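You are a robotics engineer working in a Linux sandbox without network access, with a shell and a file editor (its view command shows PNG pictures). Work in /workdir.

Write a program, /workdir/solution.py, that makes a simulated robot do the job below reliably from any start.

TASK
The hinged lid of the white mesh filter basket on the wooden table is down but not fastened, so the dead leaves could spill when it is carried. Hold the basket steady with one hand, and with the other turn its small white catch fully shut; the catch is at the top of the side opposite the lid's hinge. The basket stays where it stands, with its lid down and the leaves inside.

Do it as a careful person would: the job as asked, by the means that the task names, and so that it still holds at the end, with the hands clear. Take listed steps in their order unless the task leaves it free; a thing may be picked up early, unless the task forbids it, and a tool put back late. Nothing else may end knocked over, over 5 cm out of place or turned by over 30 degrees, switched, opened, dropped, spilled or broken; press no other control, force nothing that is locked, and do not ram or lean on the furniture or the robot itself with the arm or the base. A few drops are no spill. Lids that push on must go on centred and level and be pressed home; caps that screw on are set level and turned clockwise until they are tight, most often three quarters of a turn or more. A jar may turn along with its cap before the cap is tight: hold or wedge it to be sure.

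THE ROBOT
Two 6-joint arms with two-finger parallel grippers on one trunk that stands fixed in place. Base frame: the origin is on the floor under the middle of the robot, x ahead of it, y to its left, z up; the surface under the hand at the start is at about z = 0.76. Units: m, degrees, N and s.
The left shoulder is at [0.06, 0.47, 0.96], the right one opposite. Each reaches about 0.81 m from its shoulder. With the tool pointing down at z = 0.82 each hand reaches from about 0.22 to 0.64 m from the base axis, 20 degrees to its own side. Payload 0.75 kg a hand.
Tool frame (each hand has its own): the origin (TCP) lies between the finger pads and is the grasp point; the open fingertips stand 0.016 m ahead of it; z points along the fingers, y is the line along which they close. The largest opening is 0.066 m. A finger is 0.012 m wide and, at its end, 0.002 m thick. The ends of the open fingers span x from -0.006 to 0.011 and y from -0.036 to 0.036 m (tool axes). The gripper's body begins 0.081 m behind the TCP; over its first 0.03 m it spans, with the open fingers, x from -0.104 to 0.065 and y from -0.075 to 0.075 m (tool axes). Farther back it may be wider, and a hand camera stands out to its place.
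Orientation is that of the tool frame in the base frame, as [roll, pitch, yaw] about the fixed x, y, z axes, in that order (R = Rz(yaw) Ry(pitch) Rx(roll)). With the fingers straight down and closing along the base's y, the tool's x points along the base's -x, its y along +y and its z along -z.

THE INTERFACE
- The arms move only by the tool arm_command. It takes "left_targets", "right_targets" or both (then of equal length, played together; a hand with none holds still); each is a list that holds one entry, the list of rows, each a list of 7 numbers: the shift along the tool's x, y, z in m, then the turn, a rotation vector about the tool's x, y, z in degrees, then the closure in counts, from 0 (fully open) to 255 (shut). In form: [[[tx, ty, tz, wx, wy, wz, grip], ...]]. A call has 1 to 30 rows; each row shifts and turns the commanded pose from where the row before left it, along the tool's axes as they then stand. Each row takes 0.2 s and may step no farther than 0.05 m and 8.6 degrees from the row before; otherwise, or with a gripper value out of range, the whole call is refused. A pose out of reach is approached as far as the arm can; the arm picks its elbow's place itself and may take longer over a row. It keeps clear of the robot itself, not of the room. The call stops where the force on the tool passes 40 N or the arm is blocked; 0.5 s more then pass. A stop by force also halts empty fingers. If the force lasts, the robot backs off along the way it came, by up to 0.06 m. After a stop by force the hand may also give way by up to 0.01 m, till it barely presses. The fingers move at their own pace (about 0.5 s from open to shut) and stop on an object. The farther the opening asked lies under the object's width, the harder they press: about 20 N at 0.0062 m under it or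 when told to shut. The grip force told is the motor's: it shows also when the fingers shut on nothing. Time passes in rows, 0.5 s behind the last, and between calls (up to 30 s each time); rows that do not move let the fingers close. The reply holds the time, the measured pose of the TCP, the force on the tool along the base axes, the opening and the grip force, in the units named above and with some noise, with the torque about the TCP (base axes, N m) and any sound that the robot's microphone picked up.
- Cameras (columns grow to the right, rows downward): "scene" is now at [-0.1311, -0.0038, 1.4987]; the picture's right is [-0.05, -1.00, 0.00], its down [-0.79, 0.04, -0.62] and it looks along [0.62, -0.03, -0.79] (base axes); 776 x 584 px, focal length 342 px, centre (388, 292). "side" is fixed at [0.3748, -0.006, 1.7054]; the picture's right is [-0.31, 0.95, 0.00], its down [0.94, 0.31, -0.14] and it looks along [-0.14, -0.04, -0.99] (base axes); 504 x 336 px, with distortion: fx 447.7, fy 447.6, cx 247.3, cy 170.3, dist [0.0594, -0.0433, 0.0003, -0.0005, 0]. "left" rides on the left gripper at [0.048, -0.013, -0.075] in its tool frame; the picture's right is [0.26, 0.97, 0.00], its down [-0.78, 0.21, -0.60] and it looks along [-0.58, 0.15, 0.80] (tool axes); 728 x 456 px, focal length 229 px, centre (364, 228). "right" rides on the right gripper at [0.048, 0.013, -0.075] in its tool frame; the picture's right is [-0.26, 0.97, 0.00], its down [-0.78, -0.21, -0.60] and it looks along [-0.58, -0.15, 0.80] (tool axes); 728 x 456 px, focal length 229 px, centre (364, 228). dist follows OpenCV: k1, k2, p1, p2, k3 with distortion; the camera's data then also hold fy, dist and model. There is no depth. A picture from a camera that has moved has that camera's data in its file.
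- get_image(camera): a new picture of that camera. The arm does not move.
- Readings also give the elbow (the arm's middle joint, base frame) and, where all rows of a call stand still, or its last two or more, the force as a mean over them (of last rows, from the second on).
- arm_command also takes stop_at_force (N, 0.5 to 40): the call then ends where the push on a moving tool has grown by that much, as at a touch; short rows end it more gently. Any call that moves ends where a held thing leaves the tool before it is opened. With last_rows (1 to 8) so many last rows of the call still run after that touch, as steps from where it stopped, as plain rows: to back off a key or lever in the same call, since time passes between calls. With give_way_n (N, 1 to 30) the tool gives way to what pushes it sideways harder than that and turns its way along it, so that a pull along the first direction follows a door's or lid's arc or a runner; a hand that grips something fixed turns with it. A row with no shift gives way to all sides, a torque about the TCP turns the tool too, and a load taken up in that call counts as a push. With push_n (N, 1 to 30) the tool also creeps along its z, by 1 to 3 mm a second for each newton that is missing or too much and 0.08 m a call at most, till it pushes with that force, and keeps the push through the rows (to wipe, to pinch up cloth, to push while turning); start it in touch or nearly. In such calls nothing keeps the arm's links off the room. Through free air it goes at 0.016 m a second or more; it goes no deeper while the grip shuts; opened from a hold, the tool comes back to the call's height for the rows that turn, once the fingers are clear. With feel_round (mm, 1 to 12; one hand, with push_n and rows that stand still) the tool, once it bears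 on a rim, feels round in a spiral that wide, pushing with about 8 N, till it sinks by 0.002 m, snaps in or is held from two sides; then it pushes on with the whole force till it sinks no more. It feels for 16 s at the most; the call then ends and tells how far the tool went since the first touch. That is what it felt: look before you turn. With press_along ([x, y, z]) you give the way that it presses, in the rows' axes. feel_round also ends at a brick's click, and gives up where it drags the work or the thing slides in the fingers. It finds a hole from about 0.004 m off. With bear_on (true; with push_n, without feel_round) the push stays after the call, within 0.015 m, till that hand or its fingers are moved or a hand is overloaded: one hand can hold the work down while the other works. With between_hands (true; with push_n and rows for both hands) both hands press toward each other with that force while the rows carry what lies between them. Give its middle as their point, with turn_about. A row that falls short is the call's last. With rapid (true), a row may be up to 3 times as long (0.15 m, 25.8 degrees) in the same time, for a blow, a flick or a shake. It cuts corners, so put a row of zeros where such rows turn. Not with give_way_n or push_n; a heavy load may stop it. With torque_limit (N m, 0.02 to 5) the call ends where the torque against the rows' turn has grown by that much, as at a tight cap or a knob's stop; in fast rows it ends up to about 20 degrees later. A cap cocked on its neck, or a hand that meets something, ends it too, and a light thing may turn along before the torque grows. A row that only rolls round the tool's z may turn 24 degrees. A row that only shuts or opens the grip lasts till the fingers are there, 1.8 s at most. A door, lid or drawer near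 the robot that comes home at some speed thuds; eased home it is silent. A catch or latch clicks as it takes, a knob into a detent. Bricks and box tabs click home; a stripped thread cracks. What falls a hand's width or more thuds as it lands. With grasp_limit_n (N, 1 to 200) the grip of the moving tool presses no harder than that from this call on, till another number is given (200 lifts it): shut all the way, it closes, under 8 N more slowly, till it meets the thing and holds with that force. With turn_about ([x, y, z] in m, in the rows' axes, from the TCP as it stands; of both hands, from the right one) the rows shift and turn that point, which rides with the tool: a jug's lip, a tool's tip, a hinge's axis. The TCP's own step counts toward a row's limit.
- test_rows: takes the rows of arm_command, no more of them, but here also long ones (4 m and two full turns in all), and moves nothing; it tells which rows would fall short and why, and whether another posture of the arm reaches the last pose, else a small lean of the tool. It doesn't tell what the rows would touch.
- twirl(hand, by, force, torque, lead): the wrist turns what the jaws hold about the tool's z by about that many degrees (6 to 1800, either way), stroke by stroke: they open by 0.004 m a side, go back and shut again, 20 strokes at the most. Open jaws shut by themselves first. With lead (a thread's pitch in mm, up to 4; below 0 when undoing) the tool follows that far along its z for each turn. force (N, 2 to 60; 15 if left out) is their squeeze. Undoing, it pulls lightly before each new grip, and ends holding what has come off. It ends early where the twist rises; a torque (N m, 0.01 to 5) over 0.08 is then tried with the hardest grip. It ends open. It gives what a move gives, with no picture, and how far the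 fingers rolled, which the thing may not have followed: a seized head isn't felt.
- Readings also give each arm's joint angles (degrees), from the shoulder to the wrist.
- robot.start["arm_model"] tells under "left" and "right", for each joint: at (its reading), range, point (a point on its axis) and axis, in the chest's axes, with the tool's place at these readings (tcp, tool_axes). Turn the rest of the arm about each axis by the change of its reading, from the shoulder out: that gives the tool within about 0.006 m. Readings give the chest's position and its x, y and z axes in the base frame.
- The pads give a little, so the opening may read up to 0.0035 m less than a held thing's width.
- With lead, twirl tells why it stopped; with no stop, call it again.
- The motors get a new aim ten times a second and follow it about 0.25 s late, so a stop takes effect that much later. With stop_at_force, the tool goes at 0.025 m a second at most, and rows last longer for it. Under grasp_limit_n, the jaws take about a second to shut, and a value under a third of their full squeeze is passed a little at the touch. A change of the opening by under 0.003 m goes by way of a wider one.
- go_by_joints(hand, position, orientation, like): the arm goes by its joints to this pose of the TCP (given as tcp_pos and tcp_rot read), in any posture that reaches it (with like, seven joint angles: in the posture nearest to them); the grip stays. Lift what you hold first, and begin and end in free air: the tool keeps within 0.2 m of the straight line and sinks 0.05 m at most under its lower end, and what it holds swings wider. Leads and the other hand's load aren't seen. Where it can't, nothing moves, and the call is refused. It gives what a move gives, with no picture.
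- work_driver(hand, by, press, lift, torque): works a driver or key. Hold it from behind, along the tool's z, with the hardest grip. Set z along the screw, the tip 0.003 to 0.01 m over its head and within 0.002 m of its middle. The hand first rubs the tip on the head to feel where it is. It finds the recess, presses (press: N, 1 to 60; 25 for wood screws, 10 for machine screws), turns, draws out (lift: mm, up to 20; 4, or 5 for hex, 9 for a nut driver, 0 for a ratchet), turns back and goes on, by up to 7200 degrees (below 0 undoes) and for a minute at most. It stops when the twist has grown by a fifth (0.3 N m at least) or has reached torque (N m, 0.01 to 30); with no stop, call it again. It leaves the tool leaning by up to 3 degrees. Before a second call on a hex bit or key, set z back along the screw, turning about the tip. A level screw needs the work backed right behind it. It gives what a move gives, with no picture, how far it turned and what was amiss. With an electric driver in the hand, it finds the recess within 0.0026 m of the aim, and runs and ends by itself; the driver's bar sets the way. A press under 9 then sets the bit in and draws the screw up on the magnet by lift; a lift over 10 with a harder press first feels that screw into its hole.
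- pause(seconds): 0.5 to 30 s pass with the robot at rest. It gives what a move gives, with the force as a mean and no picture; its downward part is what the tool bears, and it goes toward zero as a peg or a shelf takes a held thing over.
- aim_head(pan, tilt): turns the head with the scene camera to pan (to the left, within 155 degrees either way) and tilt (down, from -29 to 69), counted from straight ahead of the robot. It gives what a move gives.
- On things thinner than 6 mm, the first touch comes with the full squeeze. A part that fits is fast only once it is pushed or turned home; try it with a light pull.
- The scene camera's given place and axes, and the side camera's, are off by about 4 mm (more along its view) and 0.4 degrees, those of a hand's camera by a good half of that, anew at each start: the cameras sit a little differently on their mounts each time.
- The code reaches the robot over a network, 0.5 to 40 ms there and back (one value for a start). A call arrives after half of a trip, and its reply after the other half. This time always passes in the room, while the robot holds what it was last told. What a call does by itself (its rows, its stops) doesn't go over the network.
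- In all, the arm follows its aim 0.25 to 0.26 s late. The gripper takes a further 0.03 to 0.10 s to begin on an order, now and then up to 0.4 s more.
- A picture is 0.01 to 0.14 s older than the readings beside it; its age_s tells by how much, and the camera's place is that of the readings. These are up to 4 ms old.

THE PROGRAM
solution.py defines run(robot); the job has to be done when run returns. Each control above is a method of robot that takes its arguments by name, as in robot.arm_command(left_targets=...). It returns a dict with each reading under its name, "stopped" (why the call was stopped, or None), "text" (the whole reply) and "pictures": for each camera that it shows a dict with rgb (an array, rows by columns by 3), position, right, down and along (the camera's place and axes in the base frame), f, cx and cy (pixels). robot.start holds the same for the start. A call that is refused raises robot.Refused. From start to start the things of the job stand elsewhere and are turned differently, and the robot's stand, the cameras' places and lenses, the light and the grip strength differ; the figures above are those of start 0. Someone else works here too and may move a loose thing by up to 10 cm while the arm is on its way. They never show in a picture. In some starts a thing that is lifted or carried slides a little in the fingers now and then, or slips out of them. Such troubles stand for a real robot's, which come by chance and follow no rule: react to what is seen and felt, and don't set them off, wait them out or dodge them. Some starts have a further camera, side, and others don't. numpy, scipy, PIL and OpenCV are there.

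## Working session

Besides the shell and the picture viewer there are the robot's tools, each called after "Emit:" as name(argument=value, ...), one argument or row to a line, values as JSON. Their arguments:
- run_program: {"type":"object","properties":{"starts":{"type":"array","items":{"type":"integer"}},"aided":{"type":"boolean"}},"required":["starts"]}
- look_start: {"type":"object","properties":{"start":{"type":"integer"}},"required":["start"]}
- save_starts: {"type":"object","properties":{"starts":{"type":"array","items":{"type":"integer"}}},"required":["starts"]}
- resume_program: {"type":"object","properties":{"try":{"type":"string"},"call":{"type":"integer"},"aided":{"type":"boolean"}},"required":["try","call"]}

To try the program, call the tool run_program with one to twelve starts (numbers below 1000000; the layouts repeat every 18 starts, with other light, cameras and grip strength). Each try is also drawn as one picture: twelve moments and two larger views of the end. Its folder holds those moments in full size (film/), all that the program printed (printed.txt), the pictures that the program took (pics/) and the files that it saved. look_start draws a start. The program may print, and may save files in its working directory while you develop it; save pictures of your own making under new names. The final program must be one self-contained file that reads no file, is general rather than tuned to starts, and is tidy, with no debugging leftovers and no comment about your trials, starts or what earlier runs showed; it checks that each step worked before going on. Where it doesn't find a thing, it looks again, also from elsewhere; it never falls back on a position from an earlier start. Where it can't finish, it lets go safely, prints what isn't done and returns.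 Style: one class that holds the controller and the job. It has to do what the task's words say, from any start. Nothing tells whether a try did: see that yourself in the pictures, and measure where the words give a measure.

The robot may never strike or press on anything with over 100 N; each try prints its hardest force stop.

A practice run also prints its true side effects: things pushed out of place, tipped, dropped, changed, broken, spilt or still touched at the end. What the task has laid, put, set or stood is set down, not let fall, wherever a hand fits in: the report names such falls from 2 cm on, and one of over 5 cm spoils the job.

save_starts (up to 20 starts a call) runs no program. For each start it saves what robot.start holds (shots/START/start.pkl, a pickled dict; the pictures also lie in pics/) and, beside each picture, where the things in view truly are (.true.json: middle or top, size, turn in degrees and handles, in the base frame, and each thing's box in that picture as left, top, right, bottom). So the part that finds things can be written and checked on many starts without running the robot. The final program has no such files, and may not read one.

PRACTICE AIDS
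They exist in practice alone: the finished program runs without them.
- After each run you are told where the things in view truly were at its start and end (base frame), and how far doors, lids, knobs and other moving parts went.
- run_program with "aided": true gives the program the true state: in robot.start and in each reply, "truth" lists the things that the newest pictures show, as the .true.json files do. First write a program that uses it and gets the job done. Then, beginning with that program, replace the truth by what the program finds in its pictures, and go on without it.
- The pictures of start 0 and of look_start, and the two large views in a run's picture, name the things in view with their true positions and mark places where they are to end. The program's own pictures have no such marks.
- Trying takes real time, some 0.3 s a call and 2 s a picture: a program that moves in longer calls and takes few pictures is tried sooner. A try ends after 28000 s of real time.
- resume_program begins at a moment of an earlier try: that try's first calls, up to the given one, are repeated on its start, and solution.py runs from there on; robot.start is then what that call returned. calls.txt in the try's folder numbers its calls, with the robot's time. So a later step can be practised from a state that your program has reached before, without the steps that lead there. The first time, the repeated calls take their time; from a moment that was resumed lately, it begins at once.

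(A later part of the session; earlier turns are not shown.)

Emit:
run_program(
  starts=[1800,1801,1802,1803,1804,1805,1806,1807,1808],
)

```text
start 1800: the program ran to its end; ended at 100 s after 68 calls; force stops 0; side effects: none; picture: runs/030_start1800/film.png
truly, at the start (base frame, m): filter basket middle [0.363, -0.034, 0.839], turned 82.0 degrees; filter basket catch middle [0.366, 0.051, 0.921], turned to 0.0 degrees (shut 90.0, open 0.0); filter basket lid middle [0.361, -0.035, 0.91], turned to -0.0 degrees (shut 0.0, open 120.0); dead leaf middle [0.324, -0.063, 0.771], turned 122.0 degrees; dead leaf middle [0.389, -0.062, 0.771], turned 72.0 degrees; dead leaf middle [0.424, -0.07, 0.771], turned 102.0 degrees; dead leaf middle [0.312, 0.002, 0.771], turned 32.0 degrees; dead leaf middle [0.401, 0.002, 0.771], turned 94.0 degrees; dead leaf middle [0.435, -0.003, 0.771], turned 67.0 degrees; large o-ring middle [0.36, 0.43, 0.762], turned 90.0 degrees; rear right guide roller middle [0.587, -0.367, 0.788], turned to -0.0 degrees (shut 0.0, open 360.0); spray bottle trigger middle [0.402, 0.586, 0.985], turned to -0.0 degrees (shut 0.0, open 20.0); power switch middle [0.649, 0.372, 0.841], turned to -14.0 degrees (shut -14.0, open 14.0); control box middle [0.59, 0.45, 0.843], turned 90.0 degrees; small o-ring middle [0.42, 0.51, 0.762], turned 90.0 degrees
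truly, at the end (base frame, m): filter basket middle [0.364, -0.034, 0.839], turned 82.0 degrees; filter basket catch middle [0.37, 0.047, 0.921], turned to 90.0 degrees (shut 90.0, open 0.0); spray bottle trigger middle [0.402, 0.586, 0.985], turned to -0.0 degrees (shut 0.0, open 20.0); filter basket lid middle [0.361, -0.035, 0.91], turned to -0.0 degrees (shut 0.0, open 120.0); large o-ring middle [0.36, 0.43, 0.762], turned 90.0 degrees; dead leaf middle [0.324, -0.063, 0.771], turned 122.0 degrees; small o-ring middle [0.42, 0.51, 0.762], turned 90.0 degrees; dead leaf middle [0.39, -0.063, 0.771], turned 72.0 degrees; spray bottle middle [0.39, 0.62, 0.895], turned 110.0 degrees; dead leaf middle [0.424, -0.071, 0.771], turned 102.0 degrees; control box middle [0.59, 0.45, 0.843], turned 90.0 degrees; rear right guide roller middle [0.587, -0.367, 0.788], turned to -0.0 degrees (shut 0.0, open 360.0); right hood latch middle [0.7, -0.436, 1.106], turned to 0.0 degrees (shut 90.0, open 0.0); power switch middle [0.649, 0.372, 0.841], turned to -14.0 degrees (shut -14.0, open 14.0); dead leaf middle [0.313, 0.002, 0.771], turned 32.0 degrees; cleaner hood middle [0.66, -0.545, 0.998], turned to 80.0 degrees (shut 0.0, open 100.0)
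truly, parts that move: filter basket catch turns from 90 (shut) to 0 (open) degrees: 0 at the start, 0 to 90 on the way, 90 at the end; filter basket lid turns from 0 (shut) to 120 (open) degrees: -0 at the start, -0 to -0 on the way, -0 at the end; rear right guide roller turns from 0 (shut) to 360 (open) degrees: -0 at the start, -0 to -0 on the way, -0 at the end; spray bottle trigger turns from 0 (shut) to 20 (open) degrees: -0 at the start, -0 to -0 on the way, -0 at the end; power switch turns from -14 (shut) to 14 (open) degrees: -14 at the start, -14 to -14 on the way, -14 at the end; right hood latch turns from 90 (shut) to 0 (open) degrees: 0 at the start, 0 to 0 on the way, 0 at the end; cleaner hood turns from 0 (shut) to 100 (open) degrees: 80 at the start, 80 to 80 on the way, 80 at the end; test dial turns from -50 (shut) to 50 (open) degrees: 0 at the start, 0 to 0 on the way, 0 at the end
The catch is shut and the basket stands 1 mm from where it was found.

start 1801: the program ran to its end; ended at 101 s after 63 calls; force stops 0; side effects: none; picture: runs/030_start1801/film.png
truly, at the start (base frame, m): filter basket middle [0.382, 0.118, 0.839], turned -55.0 degrees; filter basket catch middle [0.438, 0.054, 0.921], turned to 0.0 degrees (shut 90.0, open 0.0); filter basket lid middle [0.383, 0.12, 0.91], turned to -0.0 degrees (shut 0.0, open 120.0); dead leaf middle [0.351, 0.045, 0.771], turned -70.0 degrees; dead leaf middle [0.343, 0.12, 0.771], turned -65.0 degrees; dead leaf middle [0.39, 0.166, 0.771], turned -15.0 degrees; dead leaf middle [0.313, 0.102, 0.771], turned -35.0 degrees; dead leaf middle [0.378, 0.065, 0.771], turned -43.0 degrees; dead leaf middle [0.443, 0.126, 0.771], turned -105.0 degrees; large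 o-ring middle [0.36, 0.48, 0.762], turned 90.0 degrees
truly, at the end (base frame, m): filter basket middle [0.383, 0.118, 0.839], turned -55.0 degrees; filter basket catch middle [0.434, 0.054, 0.921], turned to 90.0 degrees (shut 90.0, open 0.0); filter basket lid middle [0.384, 0.12, 0.91], turned to -0.0 degrees (shut 0.0, open 120.0); dead leaf middle [0.391, 0.166, 0.771], turned -15.0 degrees; spray bottle trigger middle [0.403, 0.636, 0.985], turned to -0.0 degrees (shut 0.0, open 20.0); dead leaf middle [0.344, 0.12, 0.771], turned -65.0 degrees; large o-ring middle [0.36, 0.48, 0.762], turned 90.0 degrees; dead leaf middle [0.314, 0.103, 0.771], turned -35.0 degrees; dead leaf middle [0.444, 0.126, 0.771], turned -105.0 degrees; dead leaf middle [0.379, 0.065, 0.771], turned -43.0 degrees; rear right guide roller middle [0.587, -0.317, 0.788], turned to -0.0 degrees (shut 0.0, open 360.0); dead leaf middle [0.351, 0.046, 0.771], turned -70.0 degrees; right hood latch middle [0.7, -0.386, 1.106], turned to 0.0 degrees (shut 90.0, open 0.0); cleaner hood middle [0.66, -0.495, 0.998], turned to 80.0 degrees (shut 0.0, open 100.0); small o-ring middle [0.42, 0.56, 0.762], turned 90.0 degrees; control box middle [0.59, 0.5, 0.843], turned 90.0 degrees
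truly, parts that move: filter basket catch turns from 90 (shut) to 0 (open) degrees: 0 at the start, 0 to 90 on the way, 90 at the end; filter basket lid turns from 0 (shut) to 120 (open) degrees: -0 at the start, -0 to -0 on the way, -0 at the end; spray bottle trigger turns from 0 (shut) to 20 (open) degrees: -0 at the start, -0 to -0 on the way, -0 at the end; power switch turns from -14 (shut) to 14 (open) degrees: -14 at the start, -14 to -14 on the way, -14 at the end; rear right guide roller turns from 0 (shut) to 360 (open) degrees: -0 at the start, -0 to -0 on the way, -0 at the end; right hood latch turns from 90 (shut) to 0 (open) degrees: 0 at the start, 0 to 0 on the way, 0 at the end; cleaner hood turns from 0 (shut) to 100 (open) degrees: 80 at the start, 80 to 80 on the way, 80 at the end
The catch is shut and the basket stands 2 mm from where it was found.

start 1802: the program ran to its end; ended at 119 s after 77 calls; force stops 0; side effects: none; picture: runs/030_start1802/film.png
truly, at the start (base frame, m): filter basket middle [0.435, -0.089, 0.839], turned 38.0 degrees; filter basket catch middle [0.496, -0.029, 0.921], turned to 0.0 degrees (shut 90.0, open 0.0); filter basket lid middle [0.433, -0.088, 0.91], turned to -0.0 degrees (shut 0.0, open 120.0); dead leaf middle [0.454, -0.156, 0.771], turned 58.0 degrees; dead leaf middle [0.435, -0.127, 0.771], turned 28.0 degrees; dead leaf middle [0.387, -0.082, 0.771], turned 78.0 degrees; dead leaf middle [0.424, -0.028, 0.771], turned -12.0 degrees; dead leaf middle [0.488, -0.089, 0.771], turned 50.0 degrees; dead leaf middle [0.509, -0.116, 0.771], turned 23.0 degrees; rear right guide roller middle [0.587, -0.317, 0.788], turned to -0.0 degrees (shut 0.0, open 360.0); rear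 right wheel middle [0.672, -0.316, 0.835], turned to -0.0 degrees (shut 0.0, open 360.0); right hood latch middle [0.7, -0.386, 1.106], turned to 0.0 degrees (shut 90.0, open 0.0); cleaner hood middle [0.66, -0.495, 0.998], turned to 80.0 degrees (shut 0.0, open 100.0)
truly, at the end (base frame, m): filter basket middle [0.437, -0.087, 0.839], turned 40.0 degrees; filter basket catch middle [0.497, -0.031, 0.921], turned to 90.0 degrees (shut 90.0, open 0.0); filter basket lid middle [0.435, -0.086, 0.91], turned to -0.0 degrees (shut 0.0, open 120.0); large o-ring middle [0.36, 0.48, 0.762], turned 90.0 degrees; dead leaf middle [0.458, -0.154, 0.771], turned 60.0 degrees; dead leaf middle [0.438, -0.125, 0.771], turned 29.0 degrees; dead leaf middle [0.389, -0.082, 0.771], turned 80.0 degrees; rear right guide roller middle [0.587, -0.317, 0.788], turned to -0.0 degrees (shut 0.0, open 360.0); right hood latch middle [0.7, -0.386, 1.106], turned to 0.0 degrees (shut 90.0, open 0.0); cleaner hood middle [0.66, -0.495, 0.998], turned to 80.0 degrees (shut 0.0, open 100.0); dead leaf middle [0.511, -0.113, 0.771], turned 25.0 degrees; dead leaf middle [0.49, -0.086, 0.771], turned 52.0 degrees; dead leaf middle [0.425, -0.026, 0.771], turned -10.0 degrees; small o-ring middle [0.42, 0.56, 0.762], turned 90.0 degrees; control box middle [0.59, 0.5, 0.843], turned 90.0 degrees; rear right wheel middle [0.672, -0.316, 0.835], turned to -0.0 degrees (shut 0.0, open 360.0)
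truly, parts that move: filter basket catch turns from 90 (shut) to 0 (open) degrees: 0 at the start, 0 to 90 on the way, 90 at the end; filter basket lid turns from 0 (shut) to 120 (open) degrees: -0 at the start, -0 to -0 on the way, -0 at the end; rear right guide roller turns from 0 (shut) to 360 (open) degrees: -0 at the start, -0 to -0 on the way, -0 at the end; rear right wheel turns from 0 (shut) to 360 (open) degrees: -0 at the start, -0 to -0 on the way, -0 at the end; right hood latch turns from 90 (shut) to 0 (open) degrees: 0 at the start, 0 to 0 on the way, 0 at the end; cleaner hood turns from 0 (shut) to 100 (open) degrees: 80 at the start, 80 to 80 on the way, 80 at the end; front right wheel turns from 0 (shut) to 360 (open) degrees: -0 at the start, -0 to -0 on the way, -0 at the end
The catch is shut and the basket stands 2 mm from where it was found.

start 1803: the program ran to its end; ended at 103 s after 71 calls; force stops 0; side effects: none; picture: runs/030_start1803/film.png
truly, at the start (base frame, m): filter basket middle [0.425, -0.065, 0.839], turned 127.0 degrees; filter basket catch middle [0.368, -0.002, 0.921], turned to 0.0 degrees (shut 90.0, open 0.0); filter basket lid middle [0.424, -0.067, 0.91], turned to -0.0 degrees (shut 0.0, open 120.0); dead leaf middle [0.364, -0.075, 0.771], turned 77.0 degrees; dead leaf middle [0.418, -0.113, 0.771], turned 167.0 degrees; dead leaf middle [0.464, -0.066, 0.771], turned 117.0 degrees; dead leaf middle [0.427, -0.012, 0.771], turned 139.0 degrees; dead leaf middle [0.494, -0.047, 0.771], turned 147.0 degrees; dead leaf middle [0.455, 0.008, 0.771], turned 112.0 degrees; rear right guide roller middle [0.587, -0.367, 0.788], turned to -0.0 degrees (shut 0.0, open 360.0)
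truly, at the end (base frame, m): filter basket middle [0.425, -0.065, 0.839], turned 127.0 degrees; filter basket catch middle [0.372, -0.003, 0.921], turned to 90.0 degrees (shut 90.0, open 0.0); filter basket lid middle [0.424, -0.068, 0.91], turned to -0.0 degrees (shut 0.0, open 120.0); large o-ring middle [0.36, 0.43, 0.762], turned 90.0 degrees; dead leaf middle [0.418, -0.113, 0.771], turned 167.0 degrees; dead leaf middle [0.364, -0.075, 0.771], turned 77.0 degrees; small o-ring middle [0.42, 0.51, 0.762], turned 90.0 degrees; rear right guide roller middle [0.587, -0.367, 0.788], turned to -0.0 degrees (shut 0.0, open 360.0); control box middle [0.59, 0.45, 0.843], turned 90.0 degrees; dead leaf middle [0.464, -0.067, 0.771], turned 117.0 degrees; right hood latch middle [0.7, -0.436, 1.106], turned to 0.0 degrees (shut 90.0, open 0.0); power switch middle [0.649, 0.372, 0.841], turned to -14.0 degrees (shut -14.0, open 14.0); dead leaf middle [0.427, -0.013, 0.771], turned 139.0 degrees; cleaner hood middle [0.66, -0.545, 0.998], turned to 80.0 degrees (shut 0.0, open 100.0); dead leaf middle [0.494, -0.048, 0.771], turned 147.0 degrees; rear right wheel middle [0.672, -0.366, 0.835], turned to -0.0 degrees (shut 0.0, open 360.0)
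truly, parts that move: filter basket catch turns from 90 (shut) to 0 (open) degrees: 0 at the start, 0 to 90 on the way, 90 at the end; filter basket lid turns from 0 (shut) to 120 (open) degrees: -0 at the start, -0 to -0 on the way, -0 at the end; rear right guide roller turns from 0 (shut) to 360 (open) degrees: -0 at the start, -0 to -0 on the way, -0 at the end; power switch turns from -14 (shut) to 14 (open) degrees: -14 at the start, -14 to -14 on the way, -14 at the end; test dial turns from -50 (shut) to 50 (open) degrees: 0 at the start, 0 to 0 on the way, 0 at the end; right hood latch turns from 90 (shut) to 0 (open) degrees: 0 at the start, 0 to 0 on the way, 0 at the end; cleaner hood turns from 0 (shut) to 100 (open) degrees: 80 at the start, 80 to 80 on the way, 80 at the end; rear right wheel turns from 0 (shut) to 360 (open) degrees: -0 at the start, -0 to -0 on the way, -0 at the end
The catch is shut and the basket stands 1 mm from where it was found.

start 1804: the program ran to its end; ended at 114 s after 78 calls; force stops 0; side effects: none; picture: runs/030_start1804/film.png
truly, at the start (base frame, m): filter basket middle [0.491, -0.04, 0.839], turned 150.0 degrees; filter basket catch middle [0.414, -0.005, 0.921], turned to 0.0 degrees (shut 90.0, open 0.0); filter basket lid middle [0.491, -0.042, 0.91], turned to -0.0 degrees (shut 0.0, open 120.0); dead leaf middle [0.439, -0.073, 0.771], turned 100.0 degrees; dead leaf middle [0.473, 0.009, 0.771], turned 162.0 degrees; dead leaf middle [0.49, 0.039, 0.771], turned 135.0 degrees; dead leaf middle [0.503, -0.087, 0.771], turned -170.0 degrees; dead leaf middle [0.527, -0.026, 0.771], turned 140.0 degrees; dead leaf middle [0.547, 0.003, 0.771], turned 170.0 degrees
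truly, at the end (base frame, m): filter basket middle [0.49, -0.04, 0.839], turned 150.0 degrees; filter basket catch middle [0.417, -0.004, 0.921], turned to 89.1 degrees (shut 90.0, open 0.0); large o-ring middle [0.36, 0.43, 0.762], turned 90.0 degrees; filter basket lid middle [0.491, -0.042, 0.91], turned to -0.0 degrees (shut 0.0, open 120.0); small o-ring middle [0.42, 0.51, 0.762], turned 90.0 degrees; dead leaf middle [0.438, -0.073, 0.771], turned 100.0 degrees; spray bottle middle [0.39, 0.62, 0.895], turned 110.0 degrees; control box middle [0.59, 0.45, 0.843], turned 90.0 degrees; rear right guide roller middle [0.587, -0.367, 0.788], turned to -0.0 degrees (shut 0.0, open 360.0); dead leaf middle [0.503, -0.087, 0.771], turned -170.0 degrees; power switch middle [0.649, 0.372, 0.841], turned to -14.0 degrees (shut -14.0, open 14.0); right hood latch middle [0.7, -0.436, 1.106], turned to 0.0 degrees (shut 90.0, open 0.0); dead leaf middle [0.489, 0.039, 0.771], turned 135.0 degrees; cleaner hood middle [0.66, -0.545, 0.998], turned to 80.0 degrees (shut 0.0, open 100.0); rear right wheel middle [0.672, -0.366, 0.835], turned to -0.0 degrees (shut 0.0, open 360.0); test dial middle [0.656, 0.448, 0.843], turned to 0.0 degrees (shut -50.0, open 50.0)
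truly, parts that move: filter basket catch turns from 90 (shut) to 0 (open) degrees: 0 at the start, 0 to 90 on the way, 89.1 at the end; filter basket lid turns from 0 (shut) to 120 (open) degrees: -0 at the start, -0 to -0 on the way, -0 at the end; power switch turns from -14 (shut) to 14 (open) degrees: -14 at the start, -14 to -14 on the way, -14 at the end; rear right guide roller turns from 0 (shut) to 360 (open) degrees: -0 at the start, -0 to -0 on the way, -0 at the end; right hood latch turns from 90 (shut) to 0 (open) degrees: 0 at the start, 0 to 0 on the way, 0 at the end; cleaner hood turns from 0 (shut) to 100 (open) degrees: 80 at the start, 80 to 80 on the way, 80 at the end; rear right wheel turns from 0 (shut) to 360 (open) degrees: -0 at the start, -0 to -0 on the way, -0 at the end; front right wheel turns from 0 (shut) to 360 (open) degrees: -0 at the start, -0 to -0 on the way, -0 at the end
The catch is shut and the basket stands 1 mm from where it was found.

start 1805: the program ran to its end; ended at 95 s after 65 calls; force stops 0; side effects: none; picture: runs/030_start1805/film.png
truly, at the start (base frame, m): filter basket middle [0.403, -0.012, 0.839], turned -136.0 degrees; filter basket catch middle [0.348, -0.077, 0.921], turned to 0.0 degrees (shut 90.0, open 0.0); filter basket lid middle [0.405, -0.013, 0.91], turned to -0.0 degrees (shut 0.0, open 120.0); rear right guide roller middle [0.587, -0.317, 0.788], turned to -0.0 degrees (shut 0.0, open 360.0); dead leaf middle [0.327, 0.008, 0.771], turned -151.0 degrees; dead leaf middle [0.351, -0.016, 0.771], turned -124.0 degrees; dead leaf middle [0.4, 0.026, 0.771], turned -146.0 degrees; rear right wheel middle [0.672, -0.316, 0.835], turned to -0.0 degrees (shut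 0.0, open 360.0); cleaner hood middle [0.66, -0.495, 0.998], turned to 80.0 degrees (shut 0.0, open 100.0); dead leaf middle [0.42, -0.072, 0.771], turned 174.0 degrees; dead leaf middle [0.452, -0.014, 0.771], turned -96.0 degrees; pool cleaner middle [0.738, -0.496, 0.845], turned 90.0 degrees; front right wheel middle [0.798, -0.316, 0.835], turned to -0.0 degrees (shut 0.0, open 360.0); left hood latch middle [0.7, -0.606, 1.106], turned to 0.0 degrees (shut 90.0, open 0.0)
truly, at the end (base frame, m): filter basket middle [0.405, -0.013, 0.839], turned -137.0 degrees; filter basket catch middle [0.349, -0.073, 0.921], turned to 90.0 degrees (shut 90.0, open 0.0); filter basket lid middle [0.407, -0.014, 0.91], turned to -0.0 degrees (shut 0.0, open 120.0); large o-ring middle [0.36, 0.48, 0.762], turned 90.0 degrees; spray bottle trigger middle [0.403, 0.636, 0.985], turned to -0.0 degrees (shut 0.0, open 20.0); dead leaf middle [0.422, -0.073, 0.771], turned 173.0 degrees; dead leaf middle [0.38, 0.053, 0.771], turned -117.0 degrees; rear right guide roller middle [0.587, -0.317, 0.788], turned to -0.0 degrees (shut 0.0, open 360.0); right hood latch middle [0.7, -0.386, 1.106], turned to 0.0 degrees (shut 90.0, open 0.0); dead leaf middle [0.352, -0.017, 0.771], turned -125.0 degrees; cleaner hood middle [0.66, -0.495, 0.998], turned to 80.0 degrees (shut 0.0, open 100.0); dead leaf middle [0.402, 0.025, 0.771], turned -147.0 degrees; dead leaf middle [0.329, 0.007, 0.771], turned -152.0 degrees; small o-ring middle [0.42, 0.56, 0.762], turned 90.0 degrees; control box middle [0.59, 0.5, 0.843], turned 90.0 degrees; power switch middle [0.649, 0.422, 0.841], turned to -14.0 degrees (shut -14.0, open 14.0)
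truly, parts that move: filter basket catch turns from 90 (shut) to 0 (open) degrees: 0 at the start, 0 to 90 on the way, 90 at the end; filter basket lid turns from 0 (shut) to 120 (open) degrees: -0 at the start, -0 to -0 on the way, -0 at the end; rear right guide roller turns from 0 (shut) to 360 (open) degrees: -0 at the start, -0 to -0 on the way, -0 at the end; rear right wheel turns from 0 (shut) to 360 (open) degrees: -0 at the start, -0 to -0 on the way, -0 at the end; cleaner hood turns from 0 (shut) to 100 (open) degrees: 80 at the start, 80 to 80 on the way, 80 at the end; front right wheel turns from 0 (shut) to 360 (open) degrees: -0 at the start, -0 to -0 on the way, -0 at the end; left hood latch turns from 90 (shut) to 0 (open) degrees: 0 at the start, 0 to 0 on the way, 0 at the end; power switch turns from -14 (shut) to 14 (open) degrees: -14 at the start, -14 to -14 on the way, -14 at the end
The catch is shut and the basket stands 3 mm from where it was found.

start 1806: the program ran to its end; ended at 119 s after 75 calls; force stops 0; side effects: none; picture: runs/030_start1806/film.png
truly, at the start (base frame, m): filter basket middle [0.492, -0.025, 0.839], turned 161.0 degrees; filter basket catch middle [0.409, -0.006, 0.921], turned to 0.0 degrees (shut 90.0, open 0.0); filter basket lid middle [0.493, -0.027, 0.91], turned to -0.0 degrees (shut 0.0, open 120.0); dead leaf middle [0.447, -0.067, 0.771], turned 111.0 degrees; dead leaf middle [0.513, -0.069, 0.771], turned -159.0 degrees; dead leaf middle [0.464, 0.02, 0.771], turned 173.0 degrees; dead leaf middle [0.525, -0.005, 0.771], turned 151.0 degrees; dead leaf middle [0.476, 0.052, 0.771], turned 146.0 degrees; rear right guide roller middle [0.587, -0.217, 0.788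], turned to -0.0 degrees (shut 0.0, open 360.0); dead leaf middle [0.539, 0.027, 0.771], turned -179.0 degrees; rear right wheel middle [0.672, -0.216, 0.835], turned to -0.0 degrees (shut 0.0, open 360.0); right hood latch middle [0.7, -0.286, 1.106], turned to 0.0 degrees (shut 90.0, open 0.0); cleaner hood middle [0.66, -0.395, 0.998], turned to 80.0 degrees (shut 0.0, open 100.0)
truly, at the end (base frame, m): filter basket middle [0.492, -0.026, 0.839], turned 161.0 degrees; filter basket catch middle [0.413, -0.005, 0.921], turned to 90.0 degrees (shut 90.0, open 0.0); filter basket lid middle [0.492, -0.029, 0.91], turned to -0.0 degrees (shut 0.0, open 120.0); cleaner hood middle [0.66, -0.395, 0.998], turned to 80.0 degrees (shut 0.0, open 100.0); right hood latch middle [0.7, -0.286, 1.106], turned to 0.0 degrees (shut 90.0, open 0.0); dead leaf middle [0.446, -0.069, 0.771], turned 110.0 degrees; rear right guide roller middle [0.587, -0.217, 0.788], turned to -0.0 degrees (shut 0.0, open 360.0); large o-ring middle [0.36, 0.58, 0.762], turned 90.0 degrees; dead leaf middle [0.475, 0.05, 0.771], turned 146.0 degrees; dead leaf middle [0.513, -0.071, 0.771], turned -159.0 degrees; dead leaf middle [0.464, 0.018, 0.771], turned 173.0 degrees; rear right wheel middle [0.672, -0.216, 0.835], turned to -0.0 degrees (shut 0.0, open 360.0)
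truly, parts that move: filter basket catch turns from 90 (shut) to 0 (open) degrees: 0 at the start, 0 to 90 on the way, 90 at the end; filter basket lid turns from 0 (shut) to 120 (open) degrees: -0 at the start, -0 to -0 on the way, -0 at the end; rear right guide roller turns from 0 (shut) to 360 (open) degrees: -0 at the start, -0 to -0 on the way, -0 at the end; rear right wheel turns from 0 (shut) to 360 (open) degrees: -0 at the start, -0 to -0 on the way, -0 at the end; right hood latch turns from 90 (shut) to 0 (open) degrees: 0 at the start, 0 to 0 on the way, 0 at the end; cleaner hood turns from 0 (shut) to 100 (open) degrees: 80 at the start, 80 to 80 on the way, 80 at the end; front right wheel turns from 0 (shut) to 360 (open) degrees: -0 at the start, -0 to -0 on the way, -0 at the end; left hood latch turns from 90 (shut) to 0 (open) degrees: 0 at the start, 0 to 0 on the way, 0 at the end
The catch is shut and the basket stands 1 mm from where it was found.

start 1807: the program ran to its end; ended at 104 s after 70 calls; force stops 0; side effects: none; picture: runs/030_start1807/film.png
truly, at the start (base frame, m): filter basket middle [0.489, 0.044, 0.839], turned -117.0 degrees; filter basket catch middle [0.459, -0.035, 0.921], turned to 0.0 degrees (shut 90.0, open 0.0); filter basket lid middle [0.491, 0.045, 0.91], turned to -0.0 degrees (shut 0.0, open 120.0); dead leaf middle [0.411, 0.038, 0.771], turned -132.0 degrees; dead leaf middle [0.441, 0.023, 0.771], turned -104.0 degrees; dead leaf middle [0.443, 0.098, 0.771], turned -96.0 degrees; dead leaf middle [0.525, -0.006, 0.771], turned -167.0 degrees; dead leaf middle [0.473, 0.08, 0.771], turned -126.0 degrees; rear right guide roller middle [0.587, -0.317, 0.788], turned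 to -0.0 degrees (shut 0.0, open 360.0); dead leaf middle [0.535, 0.059, 0.771], turned -77.0 degrees; rear right wheel middle [0.672, -0.316, 0.835], turned to -0.0 degrees (shut 0.0, open 360.0); right hood latch middle [0.7, -0.386, 1.106], turned to 0.0 degrees (shut 90.0, open 0.0)
truly, at the end (base frame, m): filter basket middle [0.486, 0.046, 0.839], turned -116.0 degrees; filter basket catch middle [0.455, -0.03, 0.921], turned to 90.0 degrees (shut 90.0, open 0.0); filter basket lid middle [0.489, 0.046, 0.91], turned to -0.0 degrees (shut 0.0, open 120.0); large o-ring middle [0.36, 0.48, 0.762], turned 90.0 degrees; spray bottle trigger middle [0.403, 0.636, 0.985], turned to -0.0 degrees (shut 0.0, open 20.0); dead leaf middle [0.44, 0.099, 0.771], turned -96.0 degrees; rear right guide roller middle [0.587, -0.317, 0.788], turned to -0.0 degrees (shut 0.0, open 360.0); dead leaf middle [0.47, 0.081, 0.771], turned -126.0 degrees; dead leaf middle [0.408, 0.039, 0.771], turned -131.0 degrees; right hood latch middle [0.7, -0.386, 1.106], turned to 0.0 degrees (shut 90.0, open 0.0); cleaner hood middle [0.66, -0.495, 0.998], turned to 80.0 degrees (shut 0.0, open 100.0); small o-ring middle [0.42, 0.56, 0.762], turned 90.0 degrees; dead leaf middle [0.438, 0.024, 0.771], turned -104.0 degrees; control box middle [0.59, 0.5, 0.843], turned 90.0 degrees; power switch middle [0.649, 0.422, 0.841], turned to -14.0 degrees (shut -14.0, open 14.0); rear right wheel middle [0.672, -0.316, 0.835], turned to -0.0 degrees (shut 0.0, open 360.0)
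truly, parts that move: filter basket catch turns from 90 (shut) to 0 (open) degrees: 0 at the start, 0 to 90 on the way, 90 at the end; filter basket lid turns from 0 (shut) to 120 (open) degrees: -0 at the start, -0 to -0 on the way, -0 at the end; rear right guide roller turns from 0 (shut) to 360 (open) degrees: -0 at the start, -0 to -0 on the way, -0 at the end; rear right wheel turns from 0 (shut) to 360 (open) degrees: -0 at the start, -0 to -0 on the way, -0 at the end; right hood latch turns from 90 (shut) to 0 (open) degrees: 0 at the start, 0 to 0 on the way, 0 at the end; spray bottle trigger turns from 0 (shut) to 20 (open) degrees: -0 at the start, -0 to -0 on the way, -0 at the end; power switch turns from -14 (shut) to 14 (open) degrees: -14 at the start, -14 to -14 on the way, -14 at the end; cleaner hood turns from 0 (shut) to 100 (open) degrees: 80 at the start, 80 to 80 on the way, 80 at the end
The catch is shut and the basket stands 3 mm from where it was found.

start 1808: the program ran to its end; ended at 146 s after 99 calls; force stops 0; side effects: none; picture: runs/030_start1808/film.png
truly, at the start (base frame, m): filter basket middle [0.485, 0.045, 0.839], turned -58.0 degrees; filter basket catch middle [0.537, -0.022, 0.921], turned to 0.0 degrees (shut 90.0, open 0.0); filter basket lid middle [0.486, 0.047, 0.91], turned to -0.0 degrees (shut 0.0, open 120.0); dead leaf middle [0.415, 0.034, 0.771], turned -38.0 degrees; dead leaf middle [0.447, 0.05, 0.771], turned -68.0 degrees; dead leaf middle [0.497, 0.093, 0.771], turned -18.0 degrees; dead leaf middle [0.449, -0.025, 0.771], turned -73.0 degrees; dead leaf middle [0.478, -0.007, 0.771], turned -46.0 degrees; dead leaf middle [0.547, 0.05, 0.771], turned -108.0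 degrees; rear right guide roller middle [0.587, -0.317, 0.788], turned to -0.0 degrees (shut 0.0, open 360.0); large o-ring middle [0.36, 0.48, 0.762], turned 90.0 degrees; rear right wheel middle [0.672, -0.316, 0.835], turned to -0.0 degrees (shut 0.0, open 360.0)
truly, at the end (base frame, m): filter basket middle [0.486, 0.045, 0.839], turned -58.0 degrees; filter basket catch middle [0.534, -0.021, 0.921], turned to 90.0 degrees (shut 90.0, open 0.0); filter basket lid middle [0.488, 0.047, 0.91], turned to -0.0 degrees (shut 0.0, open 120.0); spray bottle trigger middle [0.403, 0.636, 0.985], turned to -0.0 degrees (shut 0.0, open 20.0); large o-ring middle [0.36, 0.48, 0.762], turned 90.0 degrees; rear right guide roller middle [0.587, -0.317, 0.788], turned to -0.0 degrees (shut 0.0, open 360.0); right hood latch middle [0.7, -0.386, 1.106], turned to 0.0 degrees (shut 90.0, open 0.0); cleaner hood middle [0.66, -0.495, 0.998], turned to 80.0 degrees (shut 0.0, open 100.0); dead leaf middle [0.498, 0.093, 0.771], turned -18.0 degrees; dead leaf middle [0.448, 0.05, 0.771], turned -68.0 degrees; dead leaf middle [0.417, 0.034, 0.771], turned -38.0 degrees; small o-ring middle [0.42, 0.56, 0.762], turned 90.0 degrees; control box middle [0.59, 0.5, 0.843], turned 90.0 degrees; dead leaf middle [0.451, -0.025, 0.771], turned -73.0 degrees; rear right wheel middle [0.672, -0.316, 0.835], turned to -0.0 degrees (shut 0.0, open 360.0); spray bottle middle [0.39, 0.67, 0.895], turned 110.0 degrees
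truly, parts that move: filter basket catch turns from 90 (shut) to 0 (open) degrees: 0 at the start, 0 to 90 on the way, 90 at the end; filter basket lid turns from 0 (shut) to 120 (open) degrees: -0 at the start, -0 to -0 on the way, -0 at the end; rear right guide roller turns from 0 (shut) to 360 (open) degrees: -0 at the start, -0 to -0 on the way, -0 at the end; rear right wheel turns from 0 (shut) to 360 (open) degrees: -0 at the start, -0 to -0 on the way, -0 at the end; spray bottle trigger turns from 0 (shut) to 20 (open) degrees: -0 at the start, -0 to -0 on the way, -0 at the end; power switch turns from -14 (shut) to 14 (open) degrees: -14 at the start, -14 to -14 on the way, -14 at the end; right hood latch turns from 90 (shut) to 0 (open) degrees: 0 at the start, 0 to 0 on the way, 0 at the end; cleaner hood turns from 0 (shut) to 100 (open) degrees: 80 at the start, 80 to 80 on the way, 80 at the end
The catch is shut and the basket stands 1 mm from where it was found.
```

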